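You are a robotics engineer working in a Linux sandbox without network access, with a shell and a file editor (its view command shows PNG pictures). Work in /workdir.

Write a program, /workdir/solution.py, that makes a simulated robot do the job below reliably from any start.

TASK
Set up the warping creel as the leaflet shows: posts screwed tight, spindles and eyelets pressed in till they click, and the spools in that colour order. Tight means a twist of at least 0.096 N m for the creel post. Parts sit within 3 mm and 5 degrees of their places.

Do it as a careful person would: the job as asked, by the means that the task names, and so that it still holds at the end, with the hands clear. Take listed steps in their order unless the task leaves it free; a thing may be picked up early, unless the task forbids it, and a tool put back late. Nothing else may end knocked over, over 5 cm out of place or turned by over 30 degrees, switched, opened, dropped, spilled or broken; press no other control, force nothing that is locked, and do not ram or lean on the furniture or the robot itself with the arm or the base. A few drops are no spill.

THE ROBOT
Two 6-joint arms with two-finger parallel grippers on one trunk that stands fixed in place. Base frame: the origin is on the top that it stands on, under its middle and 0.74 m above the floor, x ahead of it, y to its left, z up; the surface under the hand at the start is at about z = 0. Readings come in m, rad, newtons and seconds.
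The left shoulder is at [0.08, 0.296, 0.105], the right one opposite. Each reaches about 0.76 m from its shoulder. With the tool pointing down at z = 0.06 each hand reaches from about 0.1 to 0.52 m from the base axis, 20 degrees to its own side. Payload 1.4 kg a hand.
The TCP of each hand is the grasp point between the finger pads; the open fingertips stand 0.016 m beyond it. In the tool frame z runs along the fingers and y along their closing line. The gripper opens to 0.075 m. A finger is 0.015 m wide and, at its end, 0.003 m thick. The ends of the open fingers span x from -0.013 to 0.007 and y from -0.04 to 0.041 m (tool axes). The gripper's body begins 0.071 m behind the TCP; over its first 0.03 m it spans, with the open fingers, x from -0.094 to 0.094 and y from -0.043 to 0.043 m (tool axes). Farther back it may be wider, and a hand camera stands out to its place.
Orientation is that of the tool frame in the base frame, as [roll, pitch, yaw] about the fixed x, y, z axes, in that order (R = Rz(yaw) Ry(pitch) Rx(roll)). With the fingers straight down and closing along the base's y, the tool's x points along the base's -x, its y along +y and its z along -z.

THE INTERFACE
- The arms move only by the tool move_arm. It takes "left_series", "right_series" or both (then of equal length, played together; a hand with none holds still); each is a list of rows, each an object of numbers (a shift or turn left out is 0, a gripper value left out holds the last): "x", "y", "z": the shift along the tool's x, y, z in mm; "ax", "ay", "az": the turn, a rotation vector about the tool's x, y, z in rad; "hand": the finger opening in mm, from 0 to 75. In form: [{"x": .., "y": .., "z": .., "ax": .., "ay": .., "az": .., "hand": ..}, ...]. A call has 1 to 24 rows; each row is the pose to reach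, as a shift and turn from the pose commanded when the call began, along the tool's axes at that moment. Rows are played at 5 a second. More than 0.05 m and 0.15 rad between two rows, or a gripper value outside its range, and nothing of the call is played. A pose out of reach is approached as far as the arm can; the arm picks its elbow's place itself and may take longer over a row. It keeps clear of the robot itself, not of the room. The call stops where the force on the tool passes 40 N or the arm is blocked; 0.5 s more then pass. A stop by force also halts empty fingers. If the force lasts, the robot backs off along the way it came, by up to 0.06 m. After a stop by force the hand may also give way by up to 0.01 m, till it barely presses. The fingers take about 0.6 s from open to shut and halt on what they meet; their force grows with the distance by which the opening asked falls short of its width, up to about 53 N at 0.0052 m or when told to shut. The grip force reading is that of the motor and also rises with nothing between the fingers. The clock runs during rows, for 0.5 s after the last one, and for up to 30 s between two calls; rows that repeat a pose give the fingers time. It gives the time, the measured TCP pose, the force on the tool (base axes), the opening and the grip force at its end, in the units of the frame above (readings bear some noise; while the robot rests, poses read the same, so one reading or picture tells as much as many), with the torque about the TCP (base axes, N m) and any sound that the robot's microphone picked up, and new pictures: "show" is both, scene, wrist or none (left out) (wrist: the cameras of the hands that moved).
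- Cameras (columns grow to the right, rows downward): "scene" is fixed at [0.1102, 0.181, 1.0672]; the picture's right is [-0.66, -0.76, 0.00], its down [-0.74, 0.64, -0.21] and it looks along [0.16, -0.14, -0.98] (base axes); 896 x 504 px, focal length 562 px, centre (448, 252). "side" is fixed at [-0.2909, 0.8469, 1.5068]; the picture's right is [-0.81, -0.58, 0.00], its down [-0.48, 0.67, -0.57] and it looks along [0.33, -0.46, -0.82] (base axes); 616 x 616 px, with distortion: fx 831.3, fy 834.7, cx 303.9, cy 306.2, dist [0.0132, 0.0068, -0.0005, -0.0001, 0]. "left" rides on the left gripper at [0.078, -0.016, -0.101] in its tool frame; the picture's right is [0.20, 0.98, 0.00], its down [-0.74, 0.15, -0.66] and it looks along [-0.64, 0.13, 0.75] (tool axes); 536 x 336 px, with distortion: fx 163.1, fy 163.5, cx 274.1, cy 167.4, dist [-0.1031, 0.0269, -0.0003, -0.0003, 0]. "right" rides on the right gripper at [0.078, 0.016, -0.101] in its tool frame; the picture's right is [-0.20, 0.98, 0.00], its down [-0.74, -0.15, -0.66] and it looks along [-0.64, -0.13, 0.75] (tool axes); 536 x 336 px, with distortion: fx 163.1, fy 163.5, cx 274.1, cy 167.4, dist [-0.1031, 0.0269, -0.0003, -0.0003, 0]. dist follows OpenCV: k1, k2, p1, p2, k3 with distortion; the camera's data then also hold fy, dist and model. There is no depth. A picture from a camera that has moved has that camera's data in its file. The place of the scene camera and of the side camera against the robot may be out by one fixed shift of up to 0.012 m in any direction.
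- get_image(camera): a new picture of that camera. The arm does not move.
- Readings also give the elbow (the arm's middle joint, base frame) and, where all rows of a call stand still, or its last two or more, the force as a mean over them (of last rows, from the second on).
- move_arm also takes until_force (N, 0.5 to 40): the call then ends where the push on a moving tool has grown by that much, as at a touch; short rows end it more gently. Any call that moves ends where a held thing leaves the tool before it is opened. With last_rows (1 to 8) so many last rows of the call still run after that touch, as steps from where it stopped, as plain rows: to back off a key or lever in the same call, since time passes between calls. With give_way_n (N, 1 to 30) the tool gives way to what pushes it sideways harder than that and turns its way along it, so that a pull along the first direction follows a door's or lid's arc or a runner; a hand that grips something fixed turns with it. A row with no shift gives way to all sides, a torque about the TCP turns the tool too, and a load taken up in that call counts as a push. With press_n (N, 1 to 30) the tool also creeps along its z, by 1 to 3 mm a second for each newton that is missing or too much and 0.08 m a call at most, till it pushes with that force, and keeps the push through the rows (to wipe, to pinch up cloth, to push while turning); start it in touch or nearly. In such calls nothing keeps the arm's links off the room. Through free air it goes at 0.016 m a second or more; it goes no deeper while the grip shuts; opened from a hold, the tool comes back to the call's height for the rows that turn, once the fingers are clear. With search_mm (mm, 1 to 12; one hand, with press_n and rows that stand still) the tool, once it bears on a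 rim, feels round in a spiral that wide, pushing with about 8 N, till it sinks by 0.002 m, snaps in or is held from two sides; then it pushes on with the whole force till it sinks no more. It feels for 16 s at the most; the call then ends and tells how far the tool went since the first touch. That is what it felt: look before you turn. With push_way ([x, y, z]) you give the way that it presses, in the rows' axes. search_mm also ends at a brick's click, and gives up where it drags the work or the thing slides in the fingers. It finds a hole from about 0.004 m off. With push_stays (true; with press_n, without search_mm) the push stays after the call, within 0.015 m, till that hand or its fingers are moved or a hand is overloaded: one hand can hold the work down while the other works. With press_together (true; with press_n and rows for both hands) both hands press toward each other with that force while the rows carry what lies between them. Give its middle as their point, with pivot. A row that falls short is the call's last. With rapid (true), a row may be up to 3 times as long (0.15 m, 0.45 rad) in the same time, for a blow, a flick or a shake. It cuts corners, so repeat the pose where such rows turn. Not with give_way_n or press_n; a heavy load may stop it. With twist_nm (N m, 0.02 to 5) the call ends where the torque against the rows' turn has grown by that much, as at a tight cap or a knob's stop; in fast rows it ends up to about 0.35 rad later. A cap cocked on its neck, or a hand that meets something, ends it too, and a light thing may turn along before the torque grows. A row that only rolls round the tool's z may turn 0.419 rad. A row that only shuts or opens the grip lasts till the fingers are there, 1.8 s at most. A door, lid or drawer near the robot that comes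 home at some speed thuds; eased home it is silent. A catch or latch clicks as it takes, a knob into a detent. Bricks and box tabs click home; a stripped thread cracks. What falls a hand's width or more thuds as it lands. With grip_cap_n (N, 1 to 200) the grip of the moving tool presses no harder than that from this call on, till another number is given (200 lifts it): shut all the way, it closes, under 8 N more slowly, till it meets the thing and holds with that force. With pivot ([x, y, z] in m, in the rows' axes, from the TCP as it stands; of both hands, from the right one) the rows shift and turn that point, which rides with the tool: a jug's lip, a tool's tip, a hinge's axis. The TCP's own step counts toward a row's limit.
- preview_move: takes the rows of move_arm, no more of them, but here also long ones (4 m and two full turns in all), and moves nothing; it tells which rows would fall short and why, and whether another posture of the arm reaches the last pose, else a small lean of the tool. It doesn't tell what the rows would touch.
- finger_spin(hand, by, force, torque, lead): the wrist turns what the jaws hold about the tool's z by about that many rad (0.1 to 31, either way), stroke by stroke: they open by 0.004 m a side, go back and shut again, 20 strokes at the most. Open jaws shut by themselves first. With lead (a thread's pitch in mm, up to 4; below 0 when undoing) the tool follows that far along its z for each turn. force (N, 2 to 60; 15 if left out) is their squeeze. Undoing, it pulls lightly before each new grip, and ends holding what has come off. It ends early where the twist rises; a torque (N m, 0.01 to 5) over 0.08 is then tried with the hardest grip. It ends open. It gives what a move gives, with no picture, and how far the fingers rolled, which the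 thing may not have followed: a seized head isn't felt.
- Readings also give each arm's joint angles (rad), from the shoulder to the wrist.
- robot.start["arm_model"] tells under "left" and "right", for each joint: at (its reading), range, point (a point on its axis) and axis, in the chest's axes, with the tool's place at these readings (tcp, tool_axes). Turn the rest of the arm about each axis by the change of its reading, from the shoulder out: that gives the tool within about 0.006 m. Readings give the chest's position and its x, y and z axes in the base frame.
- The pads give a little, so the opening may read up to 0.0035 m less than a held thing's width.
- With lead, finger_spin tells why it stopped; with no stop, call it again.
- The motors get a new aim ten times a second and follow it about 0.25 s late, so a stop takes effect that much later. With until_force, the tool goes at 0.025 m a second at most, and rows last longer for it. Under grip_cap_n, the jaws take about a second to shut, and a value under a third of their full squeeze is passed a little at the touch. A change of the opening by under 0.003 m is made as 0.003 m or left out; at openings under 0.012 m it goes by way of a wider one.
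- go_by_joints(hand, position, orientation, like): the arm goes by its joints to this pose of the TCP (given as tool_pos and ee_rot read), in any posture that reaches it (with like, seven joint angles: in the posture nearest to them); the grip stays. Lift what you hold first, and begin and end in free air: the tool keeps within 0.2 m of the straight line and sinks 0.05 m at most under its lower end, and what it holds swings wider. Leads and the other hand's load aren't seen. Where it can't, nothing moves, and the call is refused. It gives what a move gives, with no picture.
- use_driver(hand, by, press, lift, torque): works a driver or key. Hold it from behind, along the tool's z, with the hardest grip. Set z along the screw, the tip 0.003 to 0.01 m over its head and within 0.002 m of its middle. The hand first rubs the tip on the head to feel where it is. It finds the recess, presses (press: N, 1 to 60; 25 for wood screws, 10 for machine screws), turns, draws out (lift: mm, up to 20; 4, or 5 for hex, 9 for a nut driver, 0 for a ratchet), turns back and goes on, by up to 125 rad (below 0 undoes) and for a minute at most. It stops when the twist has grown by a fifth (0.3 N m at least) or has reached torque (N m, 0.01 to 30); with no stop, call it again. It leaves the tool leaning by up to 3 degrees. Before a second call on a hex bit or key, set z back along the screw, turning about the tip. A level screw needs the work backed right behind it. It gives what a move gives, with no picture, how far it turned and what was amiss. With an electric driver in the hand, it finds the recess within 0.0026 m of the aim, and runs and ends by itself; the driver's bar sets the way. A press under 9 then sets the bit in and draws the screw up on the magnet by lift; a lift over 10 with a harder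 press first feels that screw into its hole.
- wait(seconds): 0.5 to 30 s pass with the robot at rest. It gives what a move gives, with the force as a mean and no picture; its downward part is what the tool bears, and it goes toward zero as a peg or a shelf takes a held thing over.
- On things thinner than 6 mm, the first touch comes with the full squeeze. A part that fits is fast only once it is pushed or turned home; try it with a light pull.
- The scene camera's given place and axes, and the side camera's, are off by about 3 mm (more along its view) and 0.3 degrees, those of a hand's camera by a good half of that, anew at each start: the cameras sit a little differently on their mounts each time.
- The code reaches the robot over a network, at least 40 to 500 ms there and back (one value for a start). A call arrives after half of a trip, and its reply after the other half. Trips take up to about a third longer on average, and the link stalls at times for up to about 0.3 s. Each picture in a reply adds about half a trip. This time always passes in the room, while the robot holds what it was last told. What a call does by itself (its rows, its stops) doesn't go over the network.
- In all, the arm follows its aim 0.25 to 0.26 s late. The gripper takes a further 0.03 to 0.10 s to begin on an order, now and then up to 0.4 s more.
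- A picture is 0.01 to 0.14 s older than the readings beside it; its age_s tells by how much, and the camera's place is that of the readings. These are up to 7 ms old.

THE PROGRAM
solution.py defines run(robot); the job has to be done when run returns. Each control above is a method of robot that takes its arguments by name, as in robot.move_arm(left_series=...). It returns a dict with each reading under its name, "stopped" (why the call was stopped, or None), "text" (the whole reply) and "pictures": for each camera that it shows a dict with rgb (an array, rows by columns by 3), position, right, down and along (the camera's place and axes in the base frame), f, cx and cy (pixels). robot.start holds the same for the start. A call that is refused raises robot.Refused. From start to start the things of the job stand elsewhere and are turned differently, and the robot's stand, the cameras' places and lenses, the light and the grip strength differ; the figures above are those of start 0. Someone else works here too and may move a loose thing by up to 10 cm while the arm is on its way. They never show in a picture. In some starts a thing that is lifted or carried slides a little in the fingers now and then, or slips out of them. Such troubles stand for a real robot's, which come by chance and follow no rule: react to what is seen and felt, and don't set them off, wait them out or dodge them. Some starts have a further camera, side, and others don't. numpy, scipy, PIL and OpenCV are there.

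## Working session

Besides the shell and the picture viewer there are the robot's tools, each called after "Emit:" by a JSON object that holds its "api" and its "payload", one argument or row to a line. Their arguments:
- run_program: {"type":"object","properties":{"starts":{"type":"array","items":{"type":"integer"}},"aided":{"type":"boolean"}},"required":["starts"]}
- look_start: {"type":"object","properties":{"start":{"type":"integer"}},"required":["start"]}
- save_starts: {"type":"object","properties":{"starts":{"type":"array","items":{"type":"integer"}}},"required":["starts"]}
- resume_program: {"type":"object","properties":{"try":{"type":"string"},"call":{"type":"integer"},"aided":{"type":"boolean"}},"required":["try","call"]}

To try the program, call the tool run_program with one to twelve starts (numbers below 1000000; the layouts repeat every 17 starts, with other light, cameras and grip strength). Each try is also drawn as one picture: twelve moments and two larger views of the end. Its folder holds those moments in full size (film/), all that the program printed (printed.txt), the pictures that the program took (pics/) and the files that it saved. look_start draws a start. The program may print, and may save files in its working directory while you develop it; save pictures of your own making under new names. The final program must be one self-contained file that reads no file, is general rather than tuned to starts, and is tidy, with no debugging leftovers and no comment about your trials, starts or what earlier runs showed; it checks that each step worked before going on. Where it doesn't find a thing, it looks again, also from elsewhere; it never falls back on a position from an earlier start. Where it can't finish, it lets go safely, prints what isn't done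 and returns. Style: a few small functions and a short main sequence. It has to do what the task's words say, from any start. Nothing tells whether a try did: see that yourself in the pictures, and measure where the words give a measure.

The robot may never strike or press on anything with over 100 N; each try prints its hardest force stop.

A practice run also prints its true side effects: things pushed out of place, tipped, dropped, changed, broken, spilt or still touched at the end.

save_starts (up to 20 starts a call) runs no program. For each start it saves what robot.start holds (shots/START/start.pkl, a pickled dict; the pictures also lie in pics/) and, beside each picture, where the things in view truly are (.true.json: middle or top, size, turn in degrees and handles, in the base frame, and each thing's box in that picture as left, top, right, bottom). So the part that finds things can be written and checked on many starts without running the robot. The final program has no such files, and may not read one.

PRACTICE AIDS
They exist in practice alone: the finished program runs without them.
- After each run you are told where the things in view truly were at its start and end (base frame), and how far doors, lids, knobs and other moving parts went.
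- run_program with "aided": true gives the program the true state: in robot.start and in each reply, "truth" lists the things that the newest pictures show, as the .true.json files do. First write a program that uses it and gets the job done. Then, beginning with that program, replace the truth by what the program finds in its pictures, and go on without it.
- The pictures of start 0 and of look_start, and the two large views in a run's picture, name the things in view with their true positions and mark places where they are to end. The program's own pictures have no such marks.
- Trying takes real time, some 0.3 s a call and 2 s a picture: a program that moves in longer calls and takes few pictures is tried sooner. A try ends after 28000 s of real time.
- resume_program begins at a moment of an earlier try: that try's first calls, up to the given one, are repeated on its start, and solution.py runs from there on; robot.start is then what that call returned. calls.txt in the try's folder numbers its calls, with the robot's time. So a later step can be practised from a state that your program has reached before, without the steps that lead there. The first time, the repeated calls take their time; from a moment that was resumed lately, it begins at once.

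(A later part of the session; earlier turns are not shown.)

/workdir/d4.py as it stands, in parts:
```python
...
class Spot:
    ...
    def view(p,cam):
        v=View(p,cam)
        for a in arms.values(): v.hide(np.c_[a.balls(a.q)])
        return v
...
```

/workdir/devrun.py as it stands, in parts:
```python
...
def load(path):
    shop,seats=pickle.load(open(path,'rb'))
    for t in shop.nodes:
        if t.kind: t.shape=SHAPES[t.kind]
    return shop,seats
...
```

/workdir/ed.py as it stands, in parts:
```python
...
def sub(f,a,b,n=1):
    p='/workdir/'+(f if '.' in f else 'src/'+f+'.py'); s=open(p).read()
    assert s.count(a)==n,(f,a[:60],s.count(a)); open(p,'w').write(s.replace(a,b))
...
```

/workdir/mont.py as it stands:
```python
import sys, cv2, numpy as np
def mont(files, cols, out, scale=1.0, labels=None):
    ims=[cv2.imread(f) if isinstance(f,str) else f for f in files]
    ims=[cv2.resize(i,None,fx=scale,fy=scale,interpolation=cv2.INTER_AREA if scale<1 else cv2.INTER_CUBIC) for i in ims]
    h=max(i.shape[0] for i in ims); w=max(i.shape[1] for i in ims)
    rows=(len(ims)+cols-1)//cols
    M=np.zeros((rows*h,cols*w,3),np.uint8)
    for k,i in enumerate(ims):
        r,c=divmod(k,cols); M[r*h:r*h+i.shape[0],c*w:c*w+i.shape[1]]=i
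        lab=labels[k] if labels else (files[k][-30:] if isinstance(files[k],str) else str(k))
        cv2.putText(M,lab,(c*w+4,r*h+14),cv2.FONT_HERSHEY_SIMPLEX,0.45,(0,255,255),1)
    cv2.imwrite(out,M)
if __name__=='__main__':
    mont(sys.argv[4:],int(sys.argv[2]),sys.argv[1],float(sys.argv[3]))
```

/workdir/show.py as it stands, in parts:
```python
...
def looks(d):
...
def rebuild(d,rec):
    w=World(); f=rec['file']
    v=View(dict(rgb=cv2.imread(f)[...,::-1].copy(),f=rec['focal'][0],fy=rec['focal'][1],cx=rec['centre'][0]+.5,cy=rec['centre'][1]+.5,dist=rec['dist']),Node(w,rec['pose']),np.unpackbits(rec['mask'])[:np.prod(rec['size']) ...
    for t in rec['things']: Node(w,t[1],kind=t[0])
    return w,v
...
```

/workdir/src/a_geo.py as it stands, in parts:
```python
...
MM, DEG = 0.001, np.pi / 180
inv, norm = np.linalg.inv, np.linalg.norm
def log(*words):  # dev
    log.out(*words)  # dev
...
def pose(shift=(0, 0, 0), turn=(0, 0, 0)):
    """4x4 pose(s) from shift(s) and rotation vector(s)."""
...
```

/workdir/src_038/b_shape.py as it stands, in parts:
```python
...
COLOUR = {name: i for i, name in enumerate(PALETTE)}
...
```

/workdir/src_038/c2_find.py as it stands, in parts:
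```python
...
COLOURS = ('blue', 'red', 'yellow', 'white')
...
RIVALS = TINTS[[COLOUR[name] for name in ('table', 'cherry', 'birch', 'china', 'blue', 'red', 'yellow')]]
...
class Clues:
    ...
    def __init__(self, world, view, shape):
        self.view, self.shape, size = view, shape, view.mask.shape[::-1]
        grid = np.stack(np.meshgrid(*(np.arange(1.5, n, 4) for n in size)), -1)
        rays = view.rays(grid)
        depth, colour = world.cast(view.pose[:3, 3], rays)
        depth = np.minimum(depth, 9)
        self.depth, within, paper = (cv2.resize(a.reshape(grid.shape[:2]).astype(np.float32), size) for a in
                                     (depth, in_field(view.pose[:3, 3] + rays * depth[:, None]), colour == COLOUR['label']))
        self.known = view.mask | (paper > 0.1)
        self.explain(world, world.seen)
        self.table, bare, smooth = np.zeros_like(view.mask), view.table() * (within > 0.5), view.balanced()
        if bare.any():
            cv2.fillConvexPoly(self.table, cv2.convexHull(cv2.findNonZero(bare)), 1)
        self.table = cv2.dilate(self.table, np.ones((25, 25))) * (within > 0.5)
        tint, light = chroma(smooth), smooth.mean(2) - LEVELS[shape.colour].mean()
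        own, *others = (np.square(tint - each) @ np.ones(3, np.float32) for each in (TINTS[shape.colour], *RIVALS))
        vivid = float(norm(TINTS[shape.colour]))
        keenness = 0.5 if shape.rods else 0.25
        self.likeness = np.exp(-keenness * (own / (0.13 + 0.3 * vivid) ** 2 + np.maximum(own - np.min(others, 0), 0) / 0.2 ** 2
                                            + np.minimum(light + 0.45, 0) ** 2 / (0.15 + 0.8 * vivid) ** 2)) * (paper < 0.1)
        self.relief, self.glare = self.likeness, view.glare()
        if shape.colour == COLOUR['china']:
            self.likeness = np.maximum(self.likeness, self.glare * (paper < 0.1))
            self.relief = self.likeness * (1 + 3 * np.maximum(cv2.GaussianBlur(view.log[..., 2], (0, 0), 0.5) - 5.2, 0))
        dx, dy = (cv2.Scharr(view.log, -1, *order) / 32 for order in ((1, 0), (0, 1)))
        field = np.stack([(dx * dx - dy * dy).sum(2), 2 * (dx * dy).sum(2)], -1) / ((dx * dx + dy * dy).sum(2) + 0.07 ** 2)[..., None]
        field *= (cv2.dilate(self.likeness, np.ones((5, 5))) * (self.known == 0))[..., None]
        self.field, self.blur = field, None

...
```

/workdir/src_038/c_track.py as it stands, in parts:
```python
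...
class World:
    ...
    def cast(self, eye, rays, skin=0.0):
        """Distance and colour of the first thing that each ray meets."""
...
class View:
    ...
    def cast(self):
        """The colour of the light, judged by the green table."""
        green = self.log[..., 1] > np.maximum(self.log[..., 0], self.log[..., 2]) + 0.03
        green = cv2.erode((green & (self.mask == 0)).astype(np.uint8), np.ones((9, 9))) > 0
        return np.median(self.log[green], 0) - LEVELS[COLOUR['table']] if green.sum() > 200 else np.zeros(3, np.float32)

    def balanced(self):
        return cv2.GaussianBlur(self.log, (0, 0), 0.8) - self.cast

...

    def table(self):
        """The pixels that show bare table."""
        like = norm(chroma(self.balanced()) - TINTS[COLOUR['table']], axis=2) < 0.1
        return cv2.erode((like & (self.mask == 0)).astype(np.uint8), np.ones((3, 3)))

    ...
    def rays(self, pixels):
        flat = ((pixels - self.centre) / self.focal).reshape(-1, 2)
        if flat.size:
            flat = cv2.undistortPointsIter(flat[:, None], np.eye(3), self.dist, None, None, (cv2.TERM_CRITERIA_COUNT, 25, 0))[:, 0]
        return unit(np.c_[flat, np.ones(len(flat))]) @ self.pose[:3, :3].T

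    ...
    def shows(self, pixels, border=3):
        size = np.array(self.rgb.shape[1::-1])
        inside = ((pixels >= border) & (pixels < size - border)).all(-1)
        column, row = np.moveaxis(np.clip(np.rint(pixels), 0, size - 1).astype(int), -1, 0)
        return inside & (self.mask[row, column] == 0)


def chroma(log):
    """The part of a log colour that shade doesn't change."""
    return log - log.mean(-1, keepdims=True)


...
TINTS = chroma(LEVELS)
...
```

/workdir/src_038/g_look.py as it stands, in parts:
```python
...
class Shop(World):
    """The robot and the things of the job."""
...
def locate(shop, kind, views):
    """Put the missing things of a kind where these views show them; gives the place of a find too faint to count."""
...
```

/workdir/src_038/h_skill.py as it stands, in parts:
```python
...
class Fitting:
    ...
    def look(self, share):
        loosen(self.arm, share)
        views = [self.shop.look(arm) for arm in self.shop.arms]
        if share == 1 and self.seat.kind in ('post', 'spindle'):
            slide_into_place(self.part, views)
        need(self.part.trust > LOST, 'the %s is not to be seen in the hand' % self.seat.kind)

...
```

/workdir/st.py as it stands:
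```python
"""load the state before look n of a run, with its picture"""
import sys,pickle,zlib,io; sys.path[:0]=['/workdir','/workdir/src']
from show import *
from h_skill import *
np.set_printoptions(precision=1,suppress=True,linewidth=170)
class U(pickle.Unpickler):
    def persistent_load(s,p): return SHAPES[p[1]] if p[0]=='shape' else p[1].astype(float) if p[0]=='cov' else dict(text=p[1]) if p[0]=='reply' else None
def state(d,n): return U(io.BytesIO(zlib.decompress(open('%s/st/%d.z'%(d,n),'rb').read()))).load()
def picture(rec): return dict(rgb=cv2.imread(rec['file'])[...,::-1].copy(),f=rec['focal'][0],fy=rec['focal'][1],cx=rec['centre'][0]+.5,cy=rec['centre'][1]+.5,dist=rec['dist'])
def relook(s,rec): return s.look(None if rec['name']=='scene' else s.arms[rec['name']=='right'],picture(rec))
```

```bash
cd /workdir; cat b4.sh; cat b4.py; echo ----; cat b5.py | head -60; ls shots | tr '\n' ' '
```

```text
#!/bin/bash
export OMP_NUM_THREADS=1; cd /workdir
python b4.py 0 2 & python b4.py 1 2; wait
python - <<'EOP'
import pickle,collections,numpy as np,os
R=sorted(sum((pickle.load(open('/tmp/scratch/b4_%d.pkl'%i,'rb')) for i in (0,1)),[]),key=lambda r:r[0])
for part in ([r for r in R if 'start65' in r[0]],[r for r in R if 'start65' not in r[0]]):
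    print(dict(collections.Counter(r[1] for r in part)),'good share pct',np.percentile([float(r[2].split()[1]) for r in part if r[1]=='good'] or [0],[5,25,50]).round(2))
print('tilt (true,err):',sorted(collections.Counter((r[5]//5*5,int(round(r[4]/8.))*8) for r in R if r[1] in('good','bad')).items()))
if os.environ.get('V'):
  for r in R:
    if r[1] in('false','miss','bad'): print(*r)
EOP
"""benchmark: locate eyelets in recorded pairs of close views; b4.py make | b4.py part nparts"""
from st import *
import os,re,a_geo,time
out=[]; a_geo.log.out=lambda *w: out.append(w)
def patch(s):
    s.berth=.035; s.__dict__.setdefault("phantoms",[]); s.phantoms.clear()
    for a in s.arms:
        if not hasattr(a,'plinth'): a.plinth=[n for n in s.nodes if n.kind=='foot'][a.side=='right']
    return s
if sys.argv[1]=='make':
    cases=[]
    for d in sorted(glob.glob('/workdir/runs/02[27]_start*')):
        L=looks(d); ns=sorted({int(l[:4]) for l in open(d+'/log.txt') if 'locate eyelet' in l}); mine=[]
        for n in ns:
            i=max(i for i,r in enumerate(L) if r['n']<=n); r1,r2=L[i-1],L[i]
            if 'scene' in (r1['name'],r2['name']) or not r2['truth'] or not(r1['fitted'] and r2['fitted']) or not os.path.exists('%s/st/%d.z'%(d,r2['n'])): continue
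            Bs=[t for r in L[:i+1] for t in r['truth'] or [] if t['name']=='creel base']
            if not Bs: continue
            b=[t[1] for t in r2['things'] if t[0]=='base'][0]; off=(b[:3,3]-Bs[-1]['centre'])*[1,1,0]
            U=[dict(p=np.array(t['centre'])+off,tilt=t['tilt']) for t in r2['truth'] if 'eyelet' in t['name'] and 'board' not in t['name'] and t['centre'][2]<.15]
            v1,v2=rebuild(d,r1)[1],rebuild(d,r2)[1]
            for u in U: u['near']=all(v.shows(v.project(u['p']),15) and norm(u['p']-v.pose[:3,3])<.25 for v in (v1,v2))
            if any(u['near'] for u in U): mine.append((d,r1,r2,U))
        k=20 if d.endswith('65') else 4
        cases+=mine[::max(1,len(mine)//k)][:k]
    pickle.dump(cases,open('/tmp/scratch/b4.pkl','wb')); print(len(cases))
else:
    res=[]; W=float(os.environ.get('W74',1)); STANCES['eyelet'][2]=STANCES['eyelet'][3]=(74,0.3,W); STANCES['eyelet'][4]=(80,7,float(os.environ.get('W80',.85)))
    for d,r1,r2,U in pickle.load(open('/tmp/scratch/b4.pkl','rb'))[int(sys.argv[1])::int(sys.argv[2])]:
        s=patch(state(d,r2['n'])); v1=rebuild(d,r1)[1]; v1.camera=None; v2=relook(s,r2)
        for t in s.loose(['eyelet']): t.known=False
        out.clear(); locate(s,'eyelet',[v1,v2]); O=[o for o in out if 'locate' in o[0]]; got=set(); name=d[-11:]+' %d'%r2['n']
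        for t,o in zip(s.loose(['eyelet']),O):
            j=min(range(len(U)),key=lambda j:norm(U[j]['p']-middle(t))); u=U[j]; e=(middle(t)-u['p'])/MM; et=np.arccos(np.clip(t.pose[2,2],-1,1))/DEG-u['tilt']
            if norm(e)>20 or j in got: res.append((name,'false',o[-1],(middle(t)/MM).round()))
            else:
                got.add(j); bad=norm(e[:2])>3 or abs(e[2])>2.5 or abs(et)>20
                res.append((name,('bad' if bad else 'good')+('' if u['near'] else '_far'),o[-1],e.round(),round(et),round(u['tilt'])))
        res+=[(name,'miss',O[-1][-1] if O else '',(u['p']/MM).round()) for j,u in enumerate(U) if u['near'] and j not in got]
    pickle.dump(res,open('/tmp/scratch/b4_%s.pkl'%sys.argv[1],'wb'))
----
"""benchmark: pitch of a held eyelet"""
from st import *
import a_geo; a_geo.log.out=lambda *w:None
def cases(runs):
    for run in runs:
        d=rundir(run); LL={r['n']:r for r in looks(d)}
        ns=[int(l.split()[0]) for l in open(d+'/log.txt') if l.split()[2:5]==['hover','0','0']]
        for n in ns:
            r=LL[n]; held=[t for t in r['things'] if t[0]=='eyelet' and t[4]=='hand']
            if not held or not r['truth']: continue
            m=held[0][1]; rail=[t for t in r['things'] if t[0]=='rail'][0][1]
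            tr=[t for t in r['truth'] if t['name']=='guide rail']
            if not tr: continue
            c=m[:3,3]-rail[:3,3]-0.01*rail[:3,2]
            e=min((t for t in r['truth'] if t['name']=='guide eyelet'),key=lambda t:np.linalg.norm(np.array(t['centre'])-tr[0]['centre']-c),default=None)
            s=state(d,n-1); s.clutter=clutter_gap(s,Ground(s))
            views=[relook(s,LL[k]) for k in (n-1,n)]
            yield run,n,s,views,e,tr[0]
if __name__=='__main__':
    import pickle
    out=[]
    for run,n,s,views,e,tr in cases(sys.argv[1:]):
        arm=[a for a in s.arms if a.held][0]; th=arm.held; start=th.pose; hand=arm.hand.pose; res=[]
        for pitch in (-32,-16,0,16,32):
            before=s.state(); pivot=frame(apply(start,0.006*Z),hand[:3,0],hand[:3,2])
            th.place(pivot@pose((0,0,0),Y*pitch*DEG)@inv(pivot)@start,spread(2,.4,2,.5,2.5,.5),arm.hand,pivot)
            for v in views: s.fit(v,[th])
            ex,sh=sum(Edges(s,v,[th]).tally()[0] for v in views); res.append(sh-.2*ex); s.restore(before)
        th.known=False; clues=[Clues(s,v,th.shape) for v in views]; th.known=True
        g=np.array([(x,z) for x in np.arange(-4,4.1,1) for z in np.arange(-4,4.1,1)])*MM; r2=[]
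        for pitch in (-32,-16,0,16,32):
            P=pivot@pose(np.c_[g[:,0],0*g[:,0],g[:,1]],Y*pitch*DEG)@inv(pivot)@start
            sup=sum(c.support(P,.7) for c in clues); r2.append(([-.25,1]@sup-.04*(g**2).sum(1)/MM**2).max())
        w=views[arm.side=='left']
        print(run,n,'tilt %2d'%e['tilt'],'model %.0f'%np.degrees(np.arccos(start[2,2])),np.array(res),np.array(r2),'along closing %.2f'%abs(unit(w.pose[:3,3]-start[:3,3])@hand[:3,1]),flush=True)
0 1 10 11 12 13 14 15 16 2 4 5 6 7 8 9 
```

```bash
cd /workdir; grep -h -E "locate (yellow|white|blue|red)" runs/03[46]_start*/log.txt | awk '$1<45' | awk '{k=$4; printf "%s %s %s\n", k, $(NF-1), $NF}' | sort -k1,1 -k3,3n | awk '{a[$1]=a[$1] " " $2 "/" $3} END {for (k in a) print k, a[k]}'; for k in "spool board" "spindle board" base leaflet rail post; do echo $k; grep -h -E "locate $k" runs/03[46]_start*/log.txt | awk '$1<45 {printf "%s/%s\n", $(NF-1), $NF}' | sort -t/ -k2,2n | head -14 | tr '\n' ' '; echo; done
```

```text
red  42/0.36 32/0.40 41/0.40 48/0.42 40/0.43 44/0.44 57/0.46 35/0.47 46/0.47 62/0.47 53/0.48 63/0.48 58/0.49 61/0.49 47/0.51 57/0.52 64/0.54 43/0.55 92/0.55 59/0.56 44/0.57 55/0.60
yellow  -0/-0.00 -0/-0.00 0/0.00 0/0.00 0/0.00 0/0.00 22/0.19 28/0.28 22/0.29 26/0.35 24/0.36 33/0.36 44/0.36 35/0.38 25/0.40 43/0.41 42/0.42 47/0.48 37/0.50 34/0.53 57/0.59 66/0.63 72/0.69 73/0.71 93/0.71 62/0.74 64/0.77
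white  32/0.26 23/0.39 46/0.52 57/0.54 67/0.54 45/0.56 46/0.56 39/0.57 53/0.57 61/0.58 55/0.59 71/0.60 64/0.61 89/0.61 48/0.62 68/0.62 62/0.65 71/0.65 53/0.66 63/0.66 74/0.66 73/0.72
blue  30/0.39 42/0.41 37/0.43 57/0.48 47/0.49 35/0.51 71/0.51 40/0.52 38/0.53 54/0.53 32/0.54 52/0.54 48/0.55 38/0.57 39/0.59 42/0.62 60/0.62 60/0.62 44/0.63 50/0.63 44/0.64 55/0.66
spool board
56/0.65 63/0.73 78/0.73 69/0.74 74/0.74 79/0.74 55/0.75 56/0.76 57/0.77 57/0.77 63/0.77 77/0.77 82/0.77 63/0.78 
spindle board
28/0.62 54/0.65 55/0.65 40/0.66 43/0.69 48/0.73 62/0.74 46/0.75 51/0.75 57/0.75 58/0.75 56/0.76 67/0.76 44/0.79 
base
34/0.57 49/0.69 42/0.70 57/0.73 47/0.74 32/0.76 35/0.76 56/0.76 57/0.76 49/0.77 71/0.77 61/0.78 74/0.79 74/0.79 
leaflet
124/0.50 154/0.57 156/0.57 126/0.58 153/0.58 183/0.58 212/0.58 164/0.59 101/0.60 221/0.60 142/0.61 187/0.61 138/0.63 122/0.64 
rail
62/0.52 155/0.56 87/0.56 107/0.57 92/0.57 167/0.58 80/0.58 125/0.60 110/0.63 126/0.63 98/0.64 144/0.65 152/0.66 87/0.66 
post
28/0.43 50/0.44 36/0.45 33/0.48 61/0.48 45/0.49 66/0.49 68/0.49 81/0.49 85/0.49 67/0.50 78/0.50 40/0.51 52/0.52 
```

```bash
cd /workdir; export OMP_NUM_THREADS=1; cat > t27.py <<'E'
from st import *
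import glob
S={}
rng=np.random.default_rng(0)
for d in sorted(glob.glob('/workdir/runs/03[46]_start*')):
    L=[r for r in looks(d) if r['fitted'] and r['n']>27]
    for r in L[::7]:
        w,v=rebuild(d,r); good={t[0] for t in r['things'] if t[3] is not None and t[3][1]>0.3*t[3][0] and t[3][0]>8}
        px=np.stack(np.meshgrid(np.arange(4,v.mask.shape[1]-4,5.),np.arange(4,v.mask.shape[0]-4,5.)),-1)
        col=w.cast(v.pose[:3,3],v.rays(px))[1].reshape(px.shape[:2]).astype(np.uint8)
        inner=(cv2.erode(col,np.ones((3,3)))==cv2.dilate(col,np.ones((3,3))))&v.shows(px)
        b=v.balanced(); raw=cv2.GaussianBlur(v.log,(0,0),.8)
        for name in ('blue','red','yellow','white','birch','cherry','table','china'):
            if name in COLOURS and name not in good: continue
            p=px[inner&(col==COLOUR[name])].astype(int)
            if len(p):
                p=p[rng.integers(len(p),size=min(len(p),25))]; S.setdefault(name,[]).append(np.c_[b[p[:,1],p[:,0]],raw[p[:,1],p[:,0]],np.tile(v.cast,(len(p),1))])
S={k:np.vstack(v) for k,v in S.items()}; pickle.dump(S,open('/tmp/scratch/col.pkl','wb'))
np.set_printoptions(precision=2)
for k,a in S.items():
    print(k,len(a),'tint',TINTS[COLOUR[k]])
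    top=np.exp(a[:,3:6].max(1))-12
    for lo,hi in ((0,40),(40,80),(80,120),(120,160),(160,200),(200,225),(225,245),(245,300)):
        m=(top>=lo)&(top<hi)
        if m.sum()>15: c=chroma(a[m,:3]); print('   ',lo,hi,m.sum(),np.median(c,0),'scale pct',np.percentile(c@TINTS[COLOUR[k]]/np.square(TINTS[COLOUR[k]]).sum(),[10,50,90]),'raw',np.median(np.exp(a[m,3:6])-12,0).round())
E
mkdir -p /tmp/scratch; python t27.py
```

```text
birch 20053 tint [ 0.2   0.06 -0.26]
    0 40 131 [ 0.19  0.09 -0.28] scale pct [0.31 1.05 1.52] raw [32. 23. 12.]
    40 80 1361 [ 0.2   0.09 -0.28] scale pct [0.7  1.07 1.35] raw [66. 53. 32.]
    80 120 2870 [ 0.17  0.08 -0.25] scale pct [0.71 0.93 1.18] raw [103.  84.  55.]
    120 160 5787 [ 0.15  0.08 -0.23] scale pct [0.69 0.84 1.  ] raw [142. 119.  83.]
    160 200 5291 [ 0.13  0.08 -0.21] scale pct [0.63 0.78 0.9 ] raw [178. 153. 108.]
    200 225 2001 [ 0.12  0.07 -0.19] scale pct [0.54 0.71 0.83] raw [212. 186. 136.]
    225 245 1305 [ 0.11  0.07 -0.18] scale pct [0.41 0.66 0.79] raw [234. 210. 158.]
    245 300 1307 [ 0.05  0.08 -0.13] scale pct [0.04 0.42 0.69] raw [254. 242. 199.]
cherry 18722 tint [ 0.51 -0.01 -0.5 ]
    0 40 218 [ 0.36  0.03 -0.35] scale pct [0.09 0.69 1.01] raw [30. 15.  5.]
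    40 80 2329 [ 0.46  0.06 -0.52] scale pct [0.7  0.97 1.18] raw [68. 37. 14.]
    80 120 5761 [ 0.46  0.05 -0.51] scale pct [0.76 0.96 1.12] raw [102.  57.  27.]
    120 160 5550 [ 0.43  0.03 -0.46] scale pct [0.71 0.88 1.01] raw [140.  82.  45.]
    160 200 3736 [ 0.41  0.03 -0.44] scale pct [0.65 0.84 0.95] raw [175. 106.  60.]
    200 225 804 [ 0.4   0.03 -0.43] scale pct [0.58 0.82 0.95] raw [210. 131.  76.]
    225 245 248 [ 0.38  0.04 -0.42] scale pct [0.32 0.78 0.94] raw [231. 147.  86.]
    245 300 76 [ 0.38  0.03 -0.41] scale pct [0.33 0.78 0.89] raw [251. 162. 102.]
table 20044 tint [-0.11  0.16 -0.05]
    0 40 606 [ 0.    0.06 -0.07] scale pct [0.1  0.3  0.84] raw [28. 28. 22.]
    40 80 5051 [-0.09  0.15 -0.06] scale pct [0.19 0.94 1.05] raw [58. 67. 52.]
    80 120 8991 [-0.1   0.15 -0.05] scale pct [0.17 0.98 1.07] raw [81. 94. 73.]
    120 160 3197 [-0.11  0.15 -0.05] scale pct [0.08 0.98 1.1 ] raw [114. 131. 105.]
    160 200 1368 [-0.11  0.14 -0.04] scale pct [-0.01  0.91  1.08] raw [152. 170. 145.]
    200 225 437 [-0.07  0.1  -0.04] scale pct [0.03 0.55 1.06] raw [189. 205. 176.]
    225 245 210 [-0.02  0.07 -0.04] scale pct [0.08 0.28 1.01] raw [230. 227. 194.]
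    245 300 184 [-0.01  0.07 -0.04] scale pct [0.07 0.3  0.83] raw [251. 247. 215.]
red 5618 tint [ 0.94 -0.35 -0.59]
    0 40 129 [ 0.24  0.04 -0.28] scale pct [0.12 0.27 0.59] raw [26. 14.  6.]
    40 80 1060 [ 0.79 -0.19 -0.59] scale pct [0.47 0.85 0.92] raw [70. 17.  7.]
    80 120 2682 [ 0.79 -0.19 -0.6 ] scale pct [0.79 0.86 0.92] raw [98. 26. 13.]
    120 160 1191 [ 0.75 -0.21 -0.54] scale pct [0.69 0.81 0.9 ] raw [137.  40.  25.]
    160 200 488 [ 0.7  -0.21 -0.49] scale pct [0.68 0.75 0.82] raw [175.  58.  40.]
    200 225 53 [ 0.7  -0.21 -0.5 ] scale pct [0.69 0.75 0.79] raw [206.  68.  50.]
white 5267 tint [ 0.12  0.04 -0.16]
    0 40 100 [ 0.2   0.05 -0.25] scale pct [0.82 1.61 2.06] raw [27. 19. 10.]
    40 80 267 [ 0.16  0.07 -0.23] scale pct [1.06 1.43 1.95] raw [66. 53. 35.]
    80 120 1248 [ 0.14  0.07 -0.21] scale pct [0.99 1.29 1.57] raw [106.  90.  63.]
    120 160 1844 [ 0.12  0.07 -0.2 ] scale pct [0.89 1.19 1.54] raw [139. 119.  86.]
    160 200 989 [ 0.08  0.07 -0.16] scale pct [0.6  0.91 1.35] raw [178. 160. 122.]
    200 225 387 [ 0.06  0.06 -0.12] scale pct [0.56 0.72 1.06] raw [211. 193. 156.]
    225 245 252 [ 0.04  0.06 -0.11] scale pct [0.44 0.62 0.82] raw [233. 217. 179.]
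    245 300 180 [ 0.01  0.06 -0.07] scale pct [0.06 0.37 0.72] raw [252. 245. 211.]
blue 3236 tint [-0.57 -0.04  0.61]
    0 40 559 [-0.36 -0.    0.37] scale pct [0.25 0.62 0.7 ] raw [12. 19. 31.]
    40 80 1678 [-0.4  -0.01  0.41] scale pct [0.52 0.69 0.77] raw [23. 35. 57.]
    80 120 629 [-0.44 -0.02  0.46] scale pct [0.57 0.77 0.84] raw [37. 56. 93.]
    120 160 257 [-0.45 -0.03  0.48] scale pct [0.44 0.79 0.85] raw [ 54.  81. 137.]
    160 200 99 [-0.45 -0.03  0.48] scale pct [0.41 0.79 0.9 ] raw [ 66.  99. 174.]
yellow 4373 tint [ 0.74  0.44 -1.18]
    0 40 56 [ 0.27  0.05 -0.32] scale pct [0.18 0.28 0.54] raw [28. 18.  4.]
    40 80 283 [ 0.62  0.32 -0.94] scale pct [0.15 0.8  0.94] raw [67. 45.  2.]
    80 120 1106 [ 0.76  0.45 -1.21] scale pct [0.93 1.03 1.11] raw [105.  68.   3.]
    120 160 1478 [ 0.78  0.49 -1.28] scale pct [0.96 1.08 1.17] raw [139.  93.   6.]
    160 200 722 [ 0.74  0.49 -1.23] scale pct [0.83 1.04 1.18] raw [176. 124.  12.]
    200 225 296 [ 0.61  0.41 -1.02] scale pct [0.54 0.86 1.07] raw [213. 159.  28.]
    225 245 251 [ 0.55  0.38 -0.93] scale pct [0.48 0.78 0.93] raw [236. 184.  43.]
    245 300 181 [ 0.39  0.3  -0.71] scale pct [0.29 0.59 0.86] raw [254. 217.  72.]
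china 1374 tint [ 0.05  0.   -0.05]
    40 80 82 [ 0.06  0.05 -0.13] scale pct [0.57 1.91 3.89] raw [64. 58. 47.]
    80 120 201 [ 0.07  0.05 -0.13] scale pct [0.75 2.27 4.94] raw [105.  91.  72.]
    120 160 279 [ 0.05  0.05 -0.1 ] scale pct [0.52 1.68 3.05] raw [143. 131. 112.]
    160 200 275 [ 0.02  0.05 -0.07] scale pct [0.29 0.97 2.18] raw [179. 169. 149.]
    200 225 171 [ 0.01  0.04 -0.06] scale pct [-0.04  0.73  1.8 ] raw [213. 202. 182.]
    225 245 151 [ 0.    0.04 -0.04] scale pct [-0.53  0.49  1.62] raw [235. 228. 213.]
    245 300 205 [-0.02  0.04 -0.02] scale pct [-1.25 -0.01  1.16] raw [254. 251. 243.]
```

Emit:
{"api": "save_starts", "payload": {
  "starts": [97,104,200,201,202,203,204,205,206,208,209,210,211,212,213,214,215,216,217,218]
}}

```text
shots/97: start.pkl, pics/000_scene.true.json, pics/000_right.true.json, pics/000_left.true.json, pics/000_side.true.json
shots/104: start.pkl, pics/000_scene.true.json, pics/000_right.true.json, pics/000_left.true.json, pics/000_side.true.json
shots/200: start.pkl, pics/000_scene.true.json, pics/000_right.true.json, pics/000_left.true.json, pics/000_side.true.json
shots/201: start.pkl, pics/000_scene.true.json, pics/000_right.true.json, pics/000_left.true.json, pics/000_side.true.json
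shots/202: start.pkl, pics/000_scene.true.json, pics/000_right.true.json, pics/000_left.true.json, pics/000_side.true.json
shots/203: start.pkl, pics/000_scene.true.json, pics/000_right.true.json, pics/000_left.true.json, pics/000_side.true.json
shots/204: start.pkl, pics/000_scene.true.json, pics/000_right.true.json, pics/000_left.true.json, pics/000_side.true.json
shots/205: start.pkl, pics/000_scene.true.json, pics/000_right.true.json, pics/000_left.true.json, pics/000_side.true.json
shots/206: start.pkl, pics/000_scene.true.json, pics/000_right.true.json, pics/000_left.true.json, pics/000_side.true.json
shots/208: start.pkl, pics/000_scene.true.json, pics/000_right.true.json, pics/000_left.true.json, pics/000_side.true.json
shots/209: start.pkl, pics/000_scene.true.json, pics/000_right.true.json, pics/000_left.true.json, pics/000_side.true.json
shots/210: start.pkl, pics/000_scene.true.json, pics/000_right.true.json, pics/000_left.true.json, pics/000_side.true.json
shots/211: start.pkl, pics/000_scene.true.json, pics/000_right.true.json, pics/000_left.true.json, pics/000_side.true.json
shots/212: start.pkl, pics/000_scene.true.json, pics/000_right.true.json, pics/000_left.true.json, pics/000_side.true.json
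shots/213: start.pkl, pics/000_scene.true.json, pics/000_right.true.json, pics/000_left.true.json, pics/000_side.true.json
shots/214: start.pkl, pics/000_scene.true.json, pics/000_right.true.json, pics/000_left.true.json, pics/000_side.true.json
shots/215: start.pkl, pics/000_scene.true.json, pics/000_right.true.json, pics/000_left.true.json, pics/000_side.true.json
shots/216: start.pkl, pics/000_scene.true.json, pics/000_right.true.json, pics/000_left.true.json, pics/000_side.true.json
shots/217: start.pkl, pics/000_scene.true.json, pics/000_right.true.json, pics/000_left.true.json, pics/000_side.true.json
shots/218: start.pkl, pics/000_scene.true.json, pics/000_right.true.json, pics/000_left.true.json, pics/000_side.true.json
```

Emit:
{"api": "save_starts", "payload": {
  "starts": [219,220,221,222,223,225,226,227,228,229,230,231,232,233,234,235,236,237,238,239]
}}

```text
shots/219: start.pkl, pics/000_scene.true.json, pics/000_right.true.json, pics/000_left.true.json, pics/000_side.true.json
shots/220: start.pkl, pics/000_scene.true.json, pics/000_right.true.json, pics/000_left.true.json, pics/000_side.true.json
shots/221: start.pkl, pics/000_scene.true.json, pics/000_right.true.json, pics/000_left.true.json, pics/000_side.true.json
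shots/222: start.pkl, pics/000_scene.true.json, pics/000_right.true.json, pics/000_left.true.json, pics/000_side.true.json
shots/223: start.pkl, pics/000_scene.true.json, pics/000_right.true.json, pics/000_left.true.json, pics/000_side.true.json
shots/225: start.pkl, pics/000_scene.true.json, pics/000_right.true.json, pics/000_left.true.json, pics/000_side.true.json
shots/226: start.pkl, pics/000_scene.true.json, pics/000_right.true.json, pics/000_left.true.json, pics/000_side.true.json
shots/227: start.pkl, pics/000_scene.true.json, pics/000_right.true.json, pics/000_left.true.json, pics/000_side.true.json
shots/228: start.pkl, pics/000_scene.true.json, pics/000_right.true.json, pics/000_left.true.json, pics/000_side.true.json
shots/229: start.pkl, pics/000_scene.true.json, pics/000_right.true.json, pics/000_left.true.json, pics/000_side.true.json
shots/230: start.pkl, pics/000_scene.true.json, pics/000_right.true.json, pics/000_left.true.json, pics/000_side.true.json
shots/231: start.pkl, pics/000_scene.true.json, pics/000_right.true.json, pics/000_left.true.json, pics/000_side.true.json
shots/232: start.pkl, pics/000_scene.true.json, pics/000_right.true.json, pics/000_left.true.json, pics/000_side.true.json
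shots/233: start.pkl, pics/000_scene.true.json, pics/000_right.true.json, pics/000_left.true.json, pics/000_side.true.json
shots/234: start.pkl, pics/000_scene.true.json, pics/000_right.true.json, pics/000_left.true.json, pics/000_side.true.json
shots/235: start.pkl, pics/000_scene.true.json, pics/000_right.true.json, pics/000_left.true.json, pics/000_side.true.json
shots/236: start.pkl, pics/000_scene.true.json, pics/000_right.true.json, pics/000_left.true.json, pics/000_side.true.json
shots/237: start.pkl, pics/000_scene.true.json, pics/000_right.true.json, pics/000_left.true.json, pics/000_side.true.json
shots/238: start.pkl, pics/000_scene.true.json, pics/000_right.true.json, pics/000_left.true.json, pics/000_side.true.json
shots/239: start.pkl, pics/000_scene.true.json, pics/000_right.true.json, pics/000_left.true.json, pics/000_side.true.json
```

```bash
cd /workdir; export OMP_NUM_THREADS=1; python - <<'E'
import cv2,glob,json
from mont import mont
ns=[97,104]+[n for n in range(200,240) if n not in (207,224)]
ims=[cv2.resize(cv2.imread('shots/%d/pics/000_scene.png'%n),(358,202),interpolation=cv2.INTER_AREA) for n in ns]
mont(ims,5,'v/m.png',labels=[str(n) for n in ns])
t=json.load(open('shots/97/pics/000_scene.true.json')); print(json.dumps(t)[:900])
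E
```

```text
{"time_s": 0.0, "things": [{"name": "warp spool", "centre": [0.36, 0.043, 0.044], "size": [0.046, 0.046, 0.072], "yaw": -149.0, "tilt": 0, "foot_top_z": [0.008, 0.08], "box": [544, 221, 568, 251]}, {"name": "warp spool", "centre": [0.413, 0.192, 0.036], "size": [0.046, 0.046, 0.072], "yaw": 159.0, "tilt": 0, "foot_top_z": [0.0, 0.072], "box": [481, 195, 502, 225]}, {"name": "warp spool", "centre": [0.355, 0.119, 0.044], "size": [0.046, 0.046, 0.072], "yaw": 72.0, "tilt": 0, "foot_top_z": [0.008, 0.08], "box": [511, 220, 534, 250]}, {"name": "warp spool", "centre": [0.28, -0.028, 0.044], "size": [0.046, 0.046, 0.072], "yaw": -2.0, "tilt": 0, "foot_top_z": [0.008, 0.08], "box": [574, 258, 600, 287]}, {"name": "guide rail", "centre": [0.307, 0.726, 0.018], "size": [0.312, 0.03, 0.02], "yaw": 0.0, "tilt": 0, "foot_top_z": [0.008, 0.028], "box": [234, 171, 276, 302]}, {"name": "creel spindle"
```

View /workdir/v/m.png

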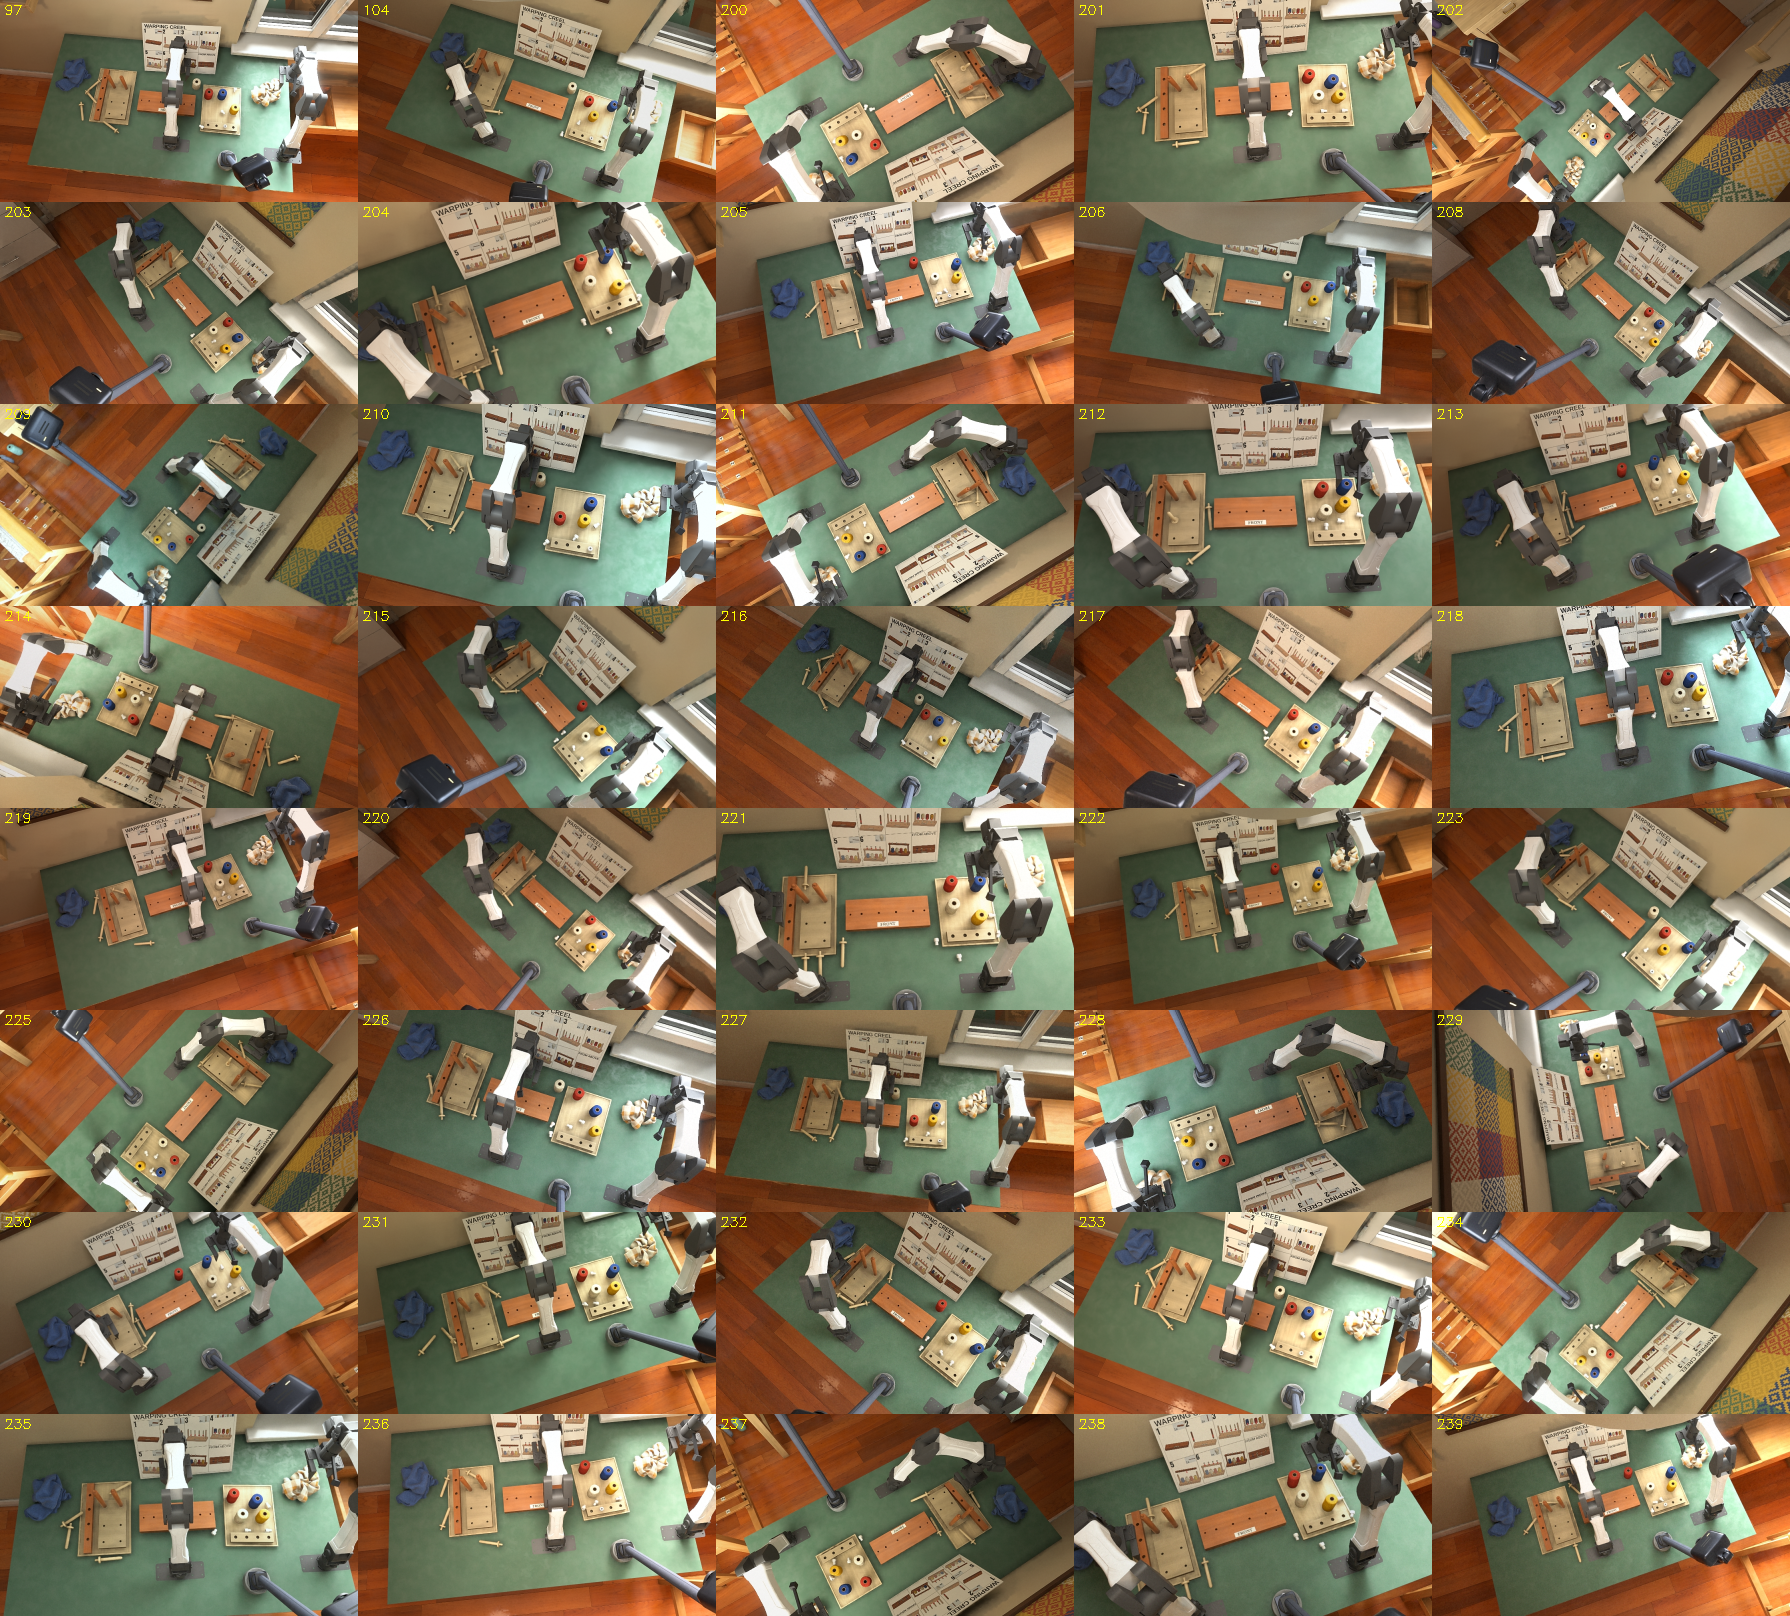

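```bash
cd /workdir; export OMP_NUM_THREADS=1; cat > b6.py <<'E'
"""scene-only search for the spools"""
import sys,pickle,json,os; sys.path[:0]=['/workdir',os.environ.get('SRC','/workdir/src')]
from h_skill import *
import a_geo; out=[]; a_geo.log.out=lambda *w: out.append(w)
cv2.setNumThreads(1)
class R: pass
for n in [97,104]+[n for n in range(200,240) if n not in (207,224)]:
    r=R(); r.start=pickle.load(open('shots/%d/start.pkl'%n,'rb')); s=Shop(r); v=s.look(picture=r.start['pictures']['scene'])
    T=[t for t in json.load(open('shots/%d/pics/000_scene.true.json'%n))['things'] if t['name']=='warp spool']
    locate(s,'spool board',[v]); line='%d %s'%(n,out[-1][-1])
    for c in COLOURS:
        locate(s,c,[v]); o=out[-1]; e=min(norm(o[2][:2]/1000-np.array(t['centre'][:2])) for t in T)/MM
        line+=' | %s %8s %s'%(c[0],o[-1],'ok ' if e<14 else 'FAR')
    print(line,len(T),flush=True)
E
python - <<'E'
from ed import *
sub('c2_find','''        own, *others = (np.square(tint - each) @ np.ones(3, np.float32) for each in (TINTS[shape.colour], *RIVALS))
        vivid = float(norm(TINTS[shape.colour]))
''','''        wanted, vivid = TINTS[shape.colour], float(norm(TINTS[shape.colour]))
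        if vivid > 0.8:
            wanted = wanted * np.clip(tint @ wanted / vivid ** 2, view.paling(), 1)[..., None]
        own, *others = (np.square(tint - each) @ np.ones(3, np.float32) for each in (wanted, *RIVALS))
''')
sub('c_track','''    def table(self):''','''    def paling(self):
        """The least share of its tint that a strong colour keeps in the light on each pixel."""
        return np.interp(self.rgb.max(2), [160, 255], [0.75, 0.4]).astype(np.float32)

    def table(self):''')
E
(SRC=/workdir/src_038 python b6.py > /tmp/scratch/b6_old.txt 2>&1 &  python b6.py > /tmp/scratch/b6_new.txt 2>&1; wait); paste <(cut -d'|' -f1,4 /tmp/scratch/b6_old.txt) <(cut -d'|' -f2- /tmp/scratch/b6_new.txt)
```

```text
97 30 0.65 | y   5 0.28 FAR 	 b  15 0.77 ok  | r  13 0.69 ok  | y   9 0.48 ok  | w   6 0.34 ok  4
104 31 0.68 | y   7 0.31 ok  	 b   8 0.55 FAR | r  15 0.72 ok  | y  16 0.72 ok  | w   0 0.00 FAR 4
200 30 0.80 | y   7 0.31 FAR 	 b  17 0.77 ok  | r  12 0.69 ok  | y  13 0.57 ok  | w  13 0.61 ok  4
201 43 0.80 | y   7 0.31 ok  	 b  17 0.70 ok  | r  17 0.73 ok  | y  16 0.68 ok  | w  14 0.61 ok  4
202 31 0.77 | y   5 0.33 FAR 	 b  10 0.77 ok  | r   8 0.70 ok  | y  10 0.69 ok  | w   7 0.65 ok  4
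203 34 0.82 | y  14 0.69 ok  	 b  16 0.76 ok  | r  12 0.61 ok  | y  15 0.73 ok  | w  11 0.57 ok  4
204 36 0.79 | y   8 0.55 FAR 	 b   7 0.56 FAR | r  18 0.73 FAR | y  16 0.64 ok  | w  13 0.53 FAR 4
205 40 0.75 | y   8 0.39 ok  	 b  13 0.66 ok  | r   0 0.00 FAR | y  15 0.71 ok  | w  11 0.53 ok  4
206 36 0.80 | y  14 0.66 ok  	 b   9 0.60 ok  | r  15 0.75 ok  | y  17 0.77 ok  | w   7 0.28 FAR 4
208 29 0.79 | y   8 0.41 ok  	 b  15 0.75 ok  | r  12 0.65 ok  | y  11 0.57 ok  | w  11 0.55 ok  4
209 28 0.76 | y   7 0.50 ok  	 b  11 0.80 ok  | r  10 0.71 ok  | y  10 0.75 ok  | w   0 0.00 FAR 4
210 32 0.69 | y   7 0.30 FAR 	 b  17 0.75 ok  | r  17 0.72 ok  | y  17 0.72 ok  | w   0 0.00 FAR 4
211 33 0.81 | y   9 0.43 ok  	 b  16 0.75 ok  | r  10 0.65 ok  | y  14 0.69 ok  | w  10 0.61 ok  4
212 39 0.86 | y  15 0.61 ok  	 b  15 0.65 ok  | r  19 0.77 ok  | y  20 0.78 ok  | w  15 0.62 ok  4
213 38 0.77 | y  11 0.56 FAR 	 b  15 0.67 ok  | r   0 0.00 FAR | y  16 0.69 ok  | w  13 0.54 ok  4
214 41 0.86 | y   6 0.30 FAR 	 b  15 0.70 ok  | r  16 0.72 ok  | y  16 0.73 ok  | w  13 0.57 ok  4
215 34 0.76 | y  13 0.61 ok  	 b  14 0.69 ok  | r   0 0.00 FAR | y  15 0.74 ok  | w  13 0.57 ok  4
216 28 0.76 | y   8 0.37 FAR 	 b  16 0.77 ok  | r  13 0.65 ok  | y  15 0.69 ok  | w   6 0.28 FAR 4
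217 33 0.72 | y   7 0.32 ok  	 b  15 0.70 ok  | r  16 0.70 ok  | y  16 0.72 ok  | w  11 0.51 ok  4
218 40 0.76 | y  11 0.43 ok  	 b  18 0.71 FAR | r  17 0.69 ok  | y  17 0.70 ok  | w  14 0.57 ok  4
219 40 0.75 | y  13 0.67 ok  	 b  15 0.75 ok  | r  12 0.67 ok  | y  15 0.77 ok  | w  12 0.62 ok  4
220 32 0.87 | y  11 0.54 ok  	 b  15 0.72 ok  | r  13 0.70 ok  | y  15 0.74 ok  | w  13 0.61 ok  4
221 35 0.82 | y   7 0.29 ok  	 b  10 0.61 ok  | r  18 0.73 ok  | y  17 0.68 ok  | w  14 0.57 ok  4
222 43 0.81 | y  13 0.63 ok  	 b  14 0.69 ok  | r   0 0.00 FAR | y  16 0.78 ok  | w  10 0.52 ok  4
223 32 0.74 | y  10 0.47 ok  	 b   8 0.62 ok  | r  17 0.73 ok  | y  16 0.73 ok  | w  11 0.35 FAR 4
225 35 0.87 | y   7 0.41 ok  	 b  12 0.77 ok  | r  11 0.73 ok  | y  10 0.60 ok  | w   9 0.60 ok  4
226 28 0.77 | y   7 0.32 FAR 	 b  17 0.75 ok  | r  16 0.69 ok  | y  15 0.69 ok  | w  10 0.32 FAR 4
227 35 0.76 | y   8 0.42 ok  	 b  14 0.68 ok  | r  15 0.77 ok  | y  15 0.74 ok  | w   7 0.36 ok  4
228 30 0.74 | y  12 0.51 ok  	 b  16 0.74 ok  | r  10 0.65 ok  | y  16 0.72 ok  | w  12 0.56 ok  4
229 33 0.80 | y   8 0.47 ok  	 b   0 0.00 FAR | r  13 0.75 ok  | y  14 0.76 ok  | w  11 0.60 ok  4
230 37 0.76 | y  10 0.51 FAR 	 b  13 0.65 ok  | r   0 0.00 FAR | y  15 0.68 ok  | w  12 0.55 ok  4
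231 44 0.83 | y   9 0.37 ok  	 b  13 0.59 ok  | r  17 0.74 ok  | y  17 0.74 ok  | w  12 0.51 ok  4
232 35 0.79 | y   9 0.43 ok  	 b  13 0.65 ok  | r   0 0.00 FAR | y  15 0.70 ok  | w  13 0.56 ok  4
233 30 0.66 | y   8 0.33 FAR 	 b  18 0.78 ok  | r  16 0.71 ok  | y  14 0.61 ok  | w   7 0.29 ok  4
234 28 0.77 | y   0 0.00 FAR 	 b  16 0.80 ok  | r  11 0.73 ok  | y  14 0.69 ok  | w  12 0.70 ok  4
235 44 0.82 | y   8 0.34 ok  	 b  17 0.69 ok  | r  18 0.77 ok  | y  16 0.65 ok  | w  13 0.55 ok  4
236 41 0.77 | y   7 0.31 FAR 	 b  17 0.73 ok  | r  16 0.70 ok  | y  12 0.51 ok  | w  13 0.59 ok  4
237 36 0.87 | y  14 0.62 ok  	 b  16 0.73 ok  | r  12 0.71 ok  | y  16 0.73 ok  | w  12 0.57 ok  4
238 38 0.78 | y  11 0.41 ok  	 b  11 0.66 ok  | r  18 0.70 ok  | y  20 0.76 ok  | w  15 0.59 ok  4
239 38 0.71 | y   7 0.34 FAR 	 b  13 0.66 ok  | r   0 0.00 FAR | y  15 0.73 ok  | w   9 0.47 ok  4
```

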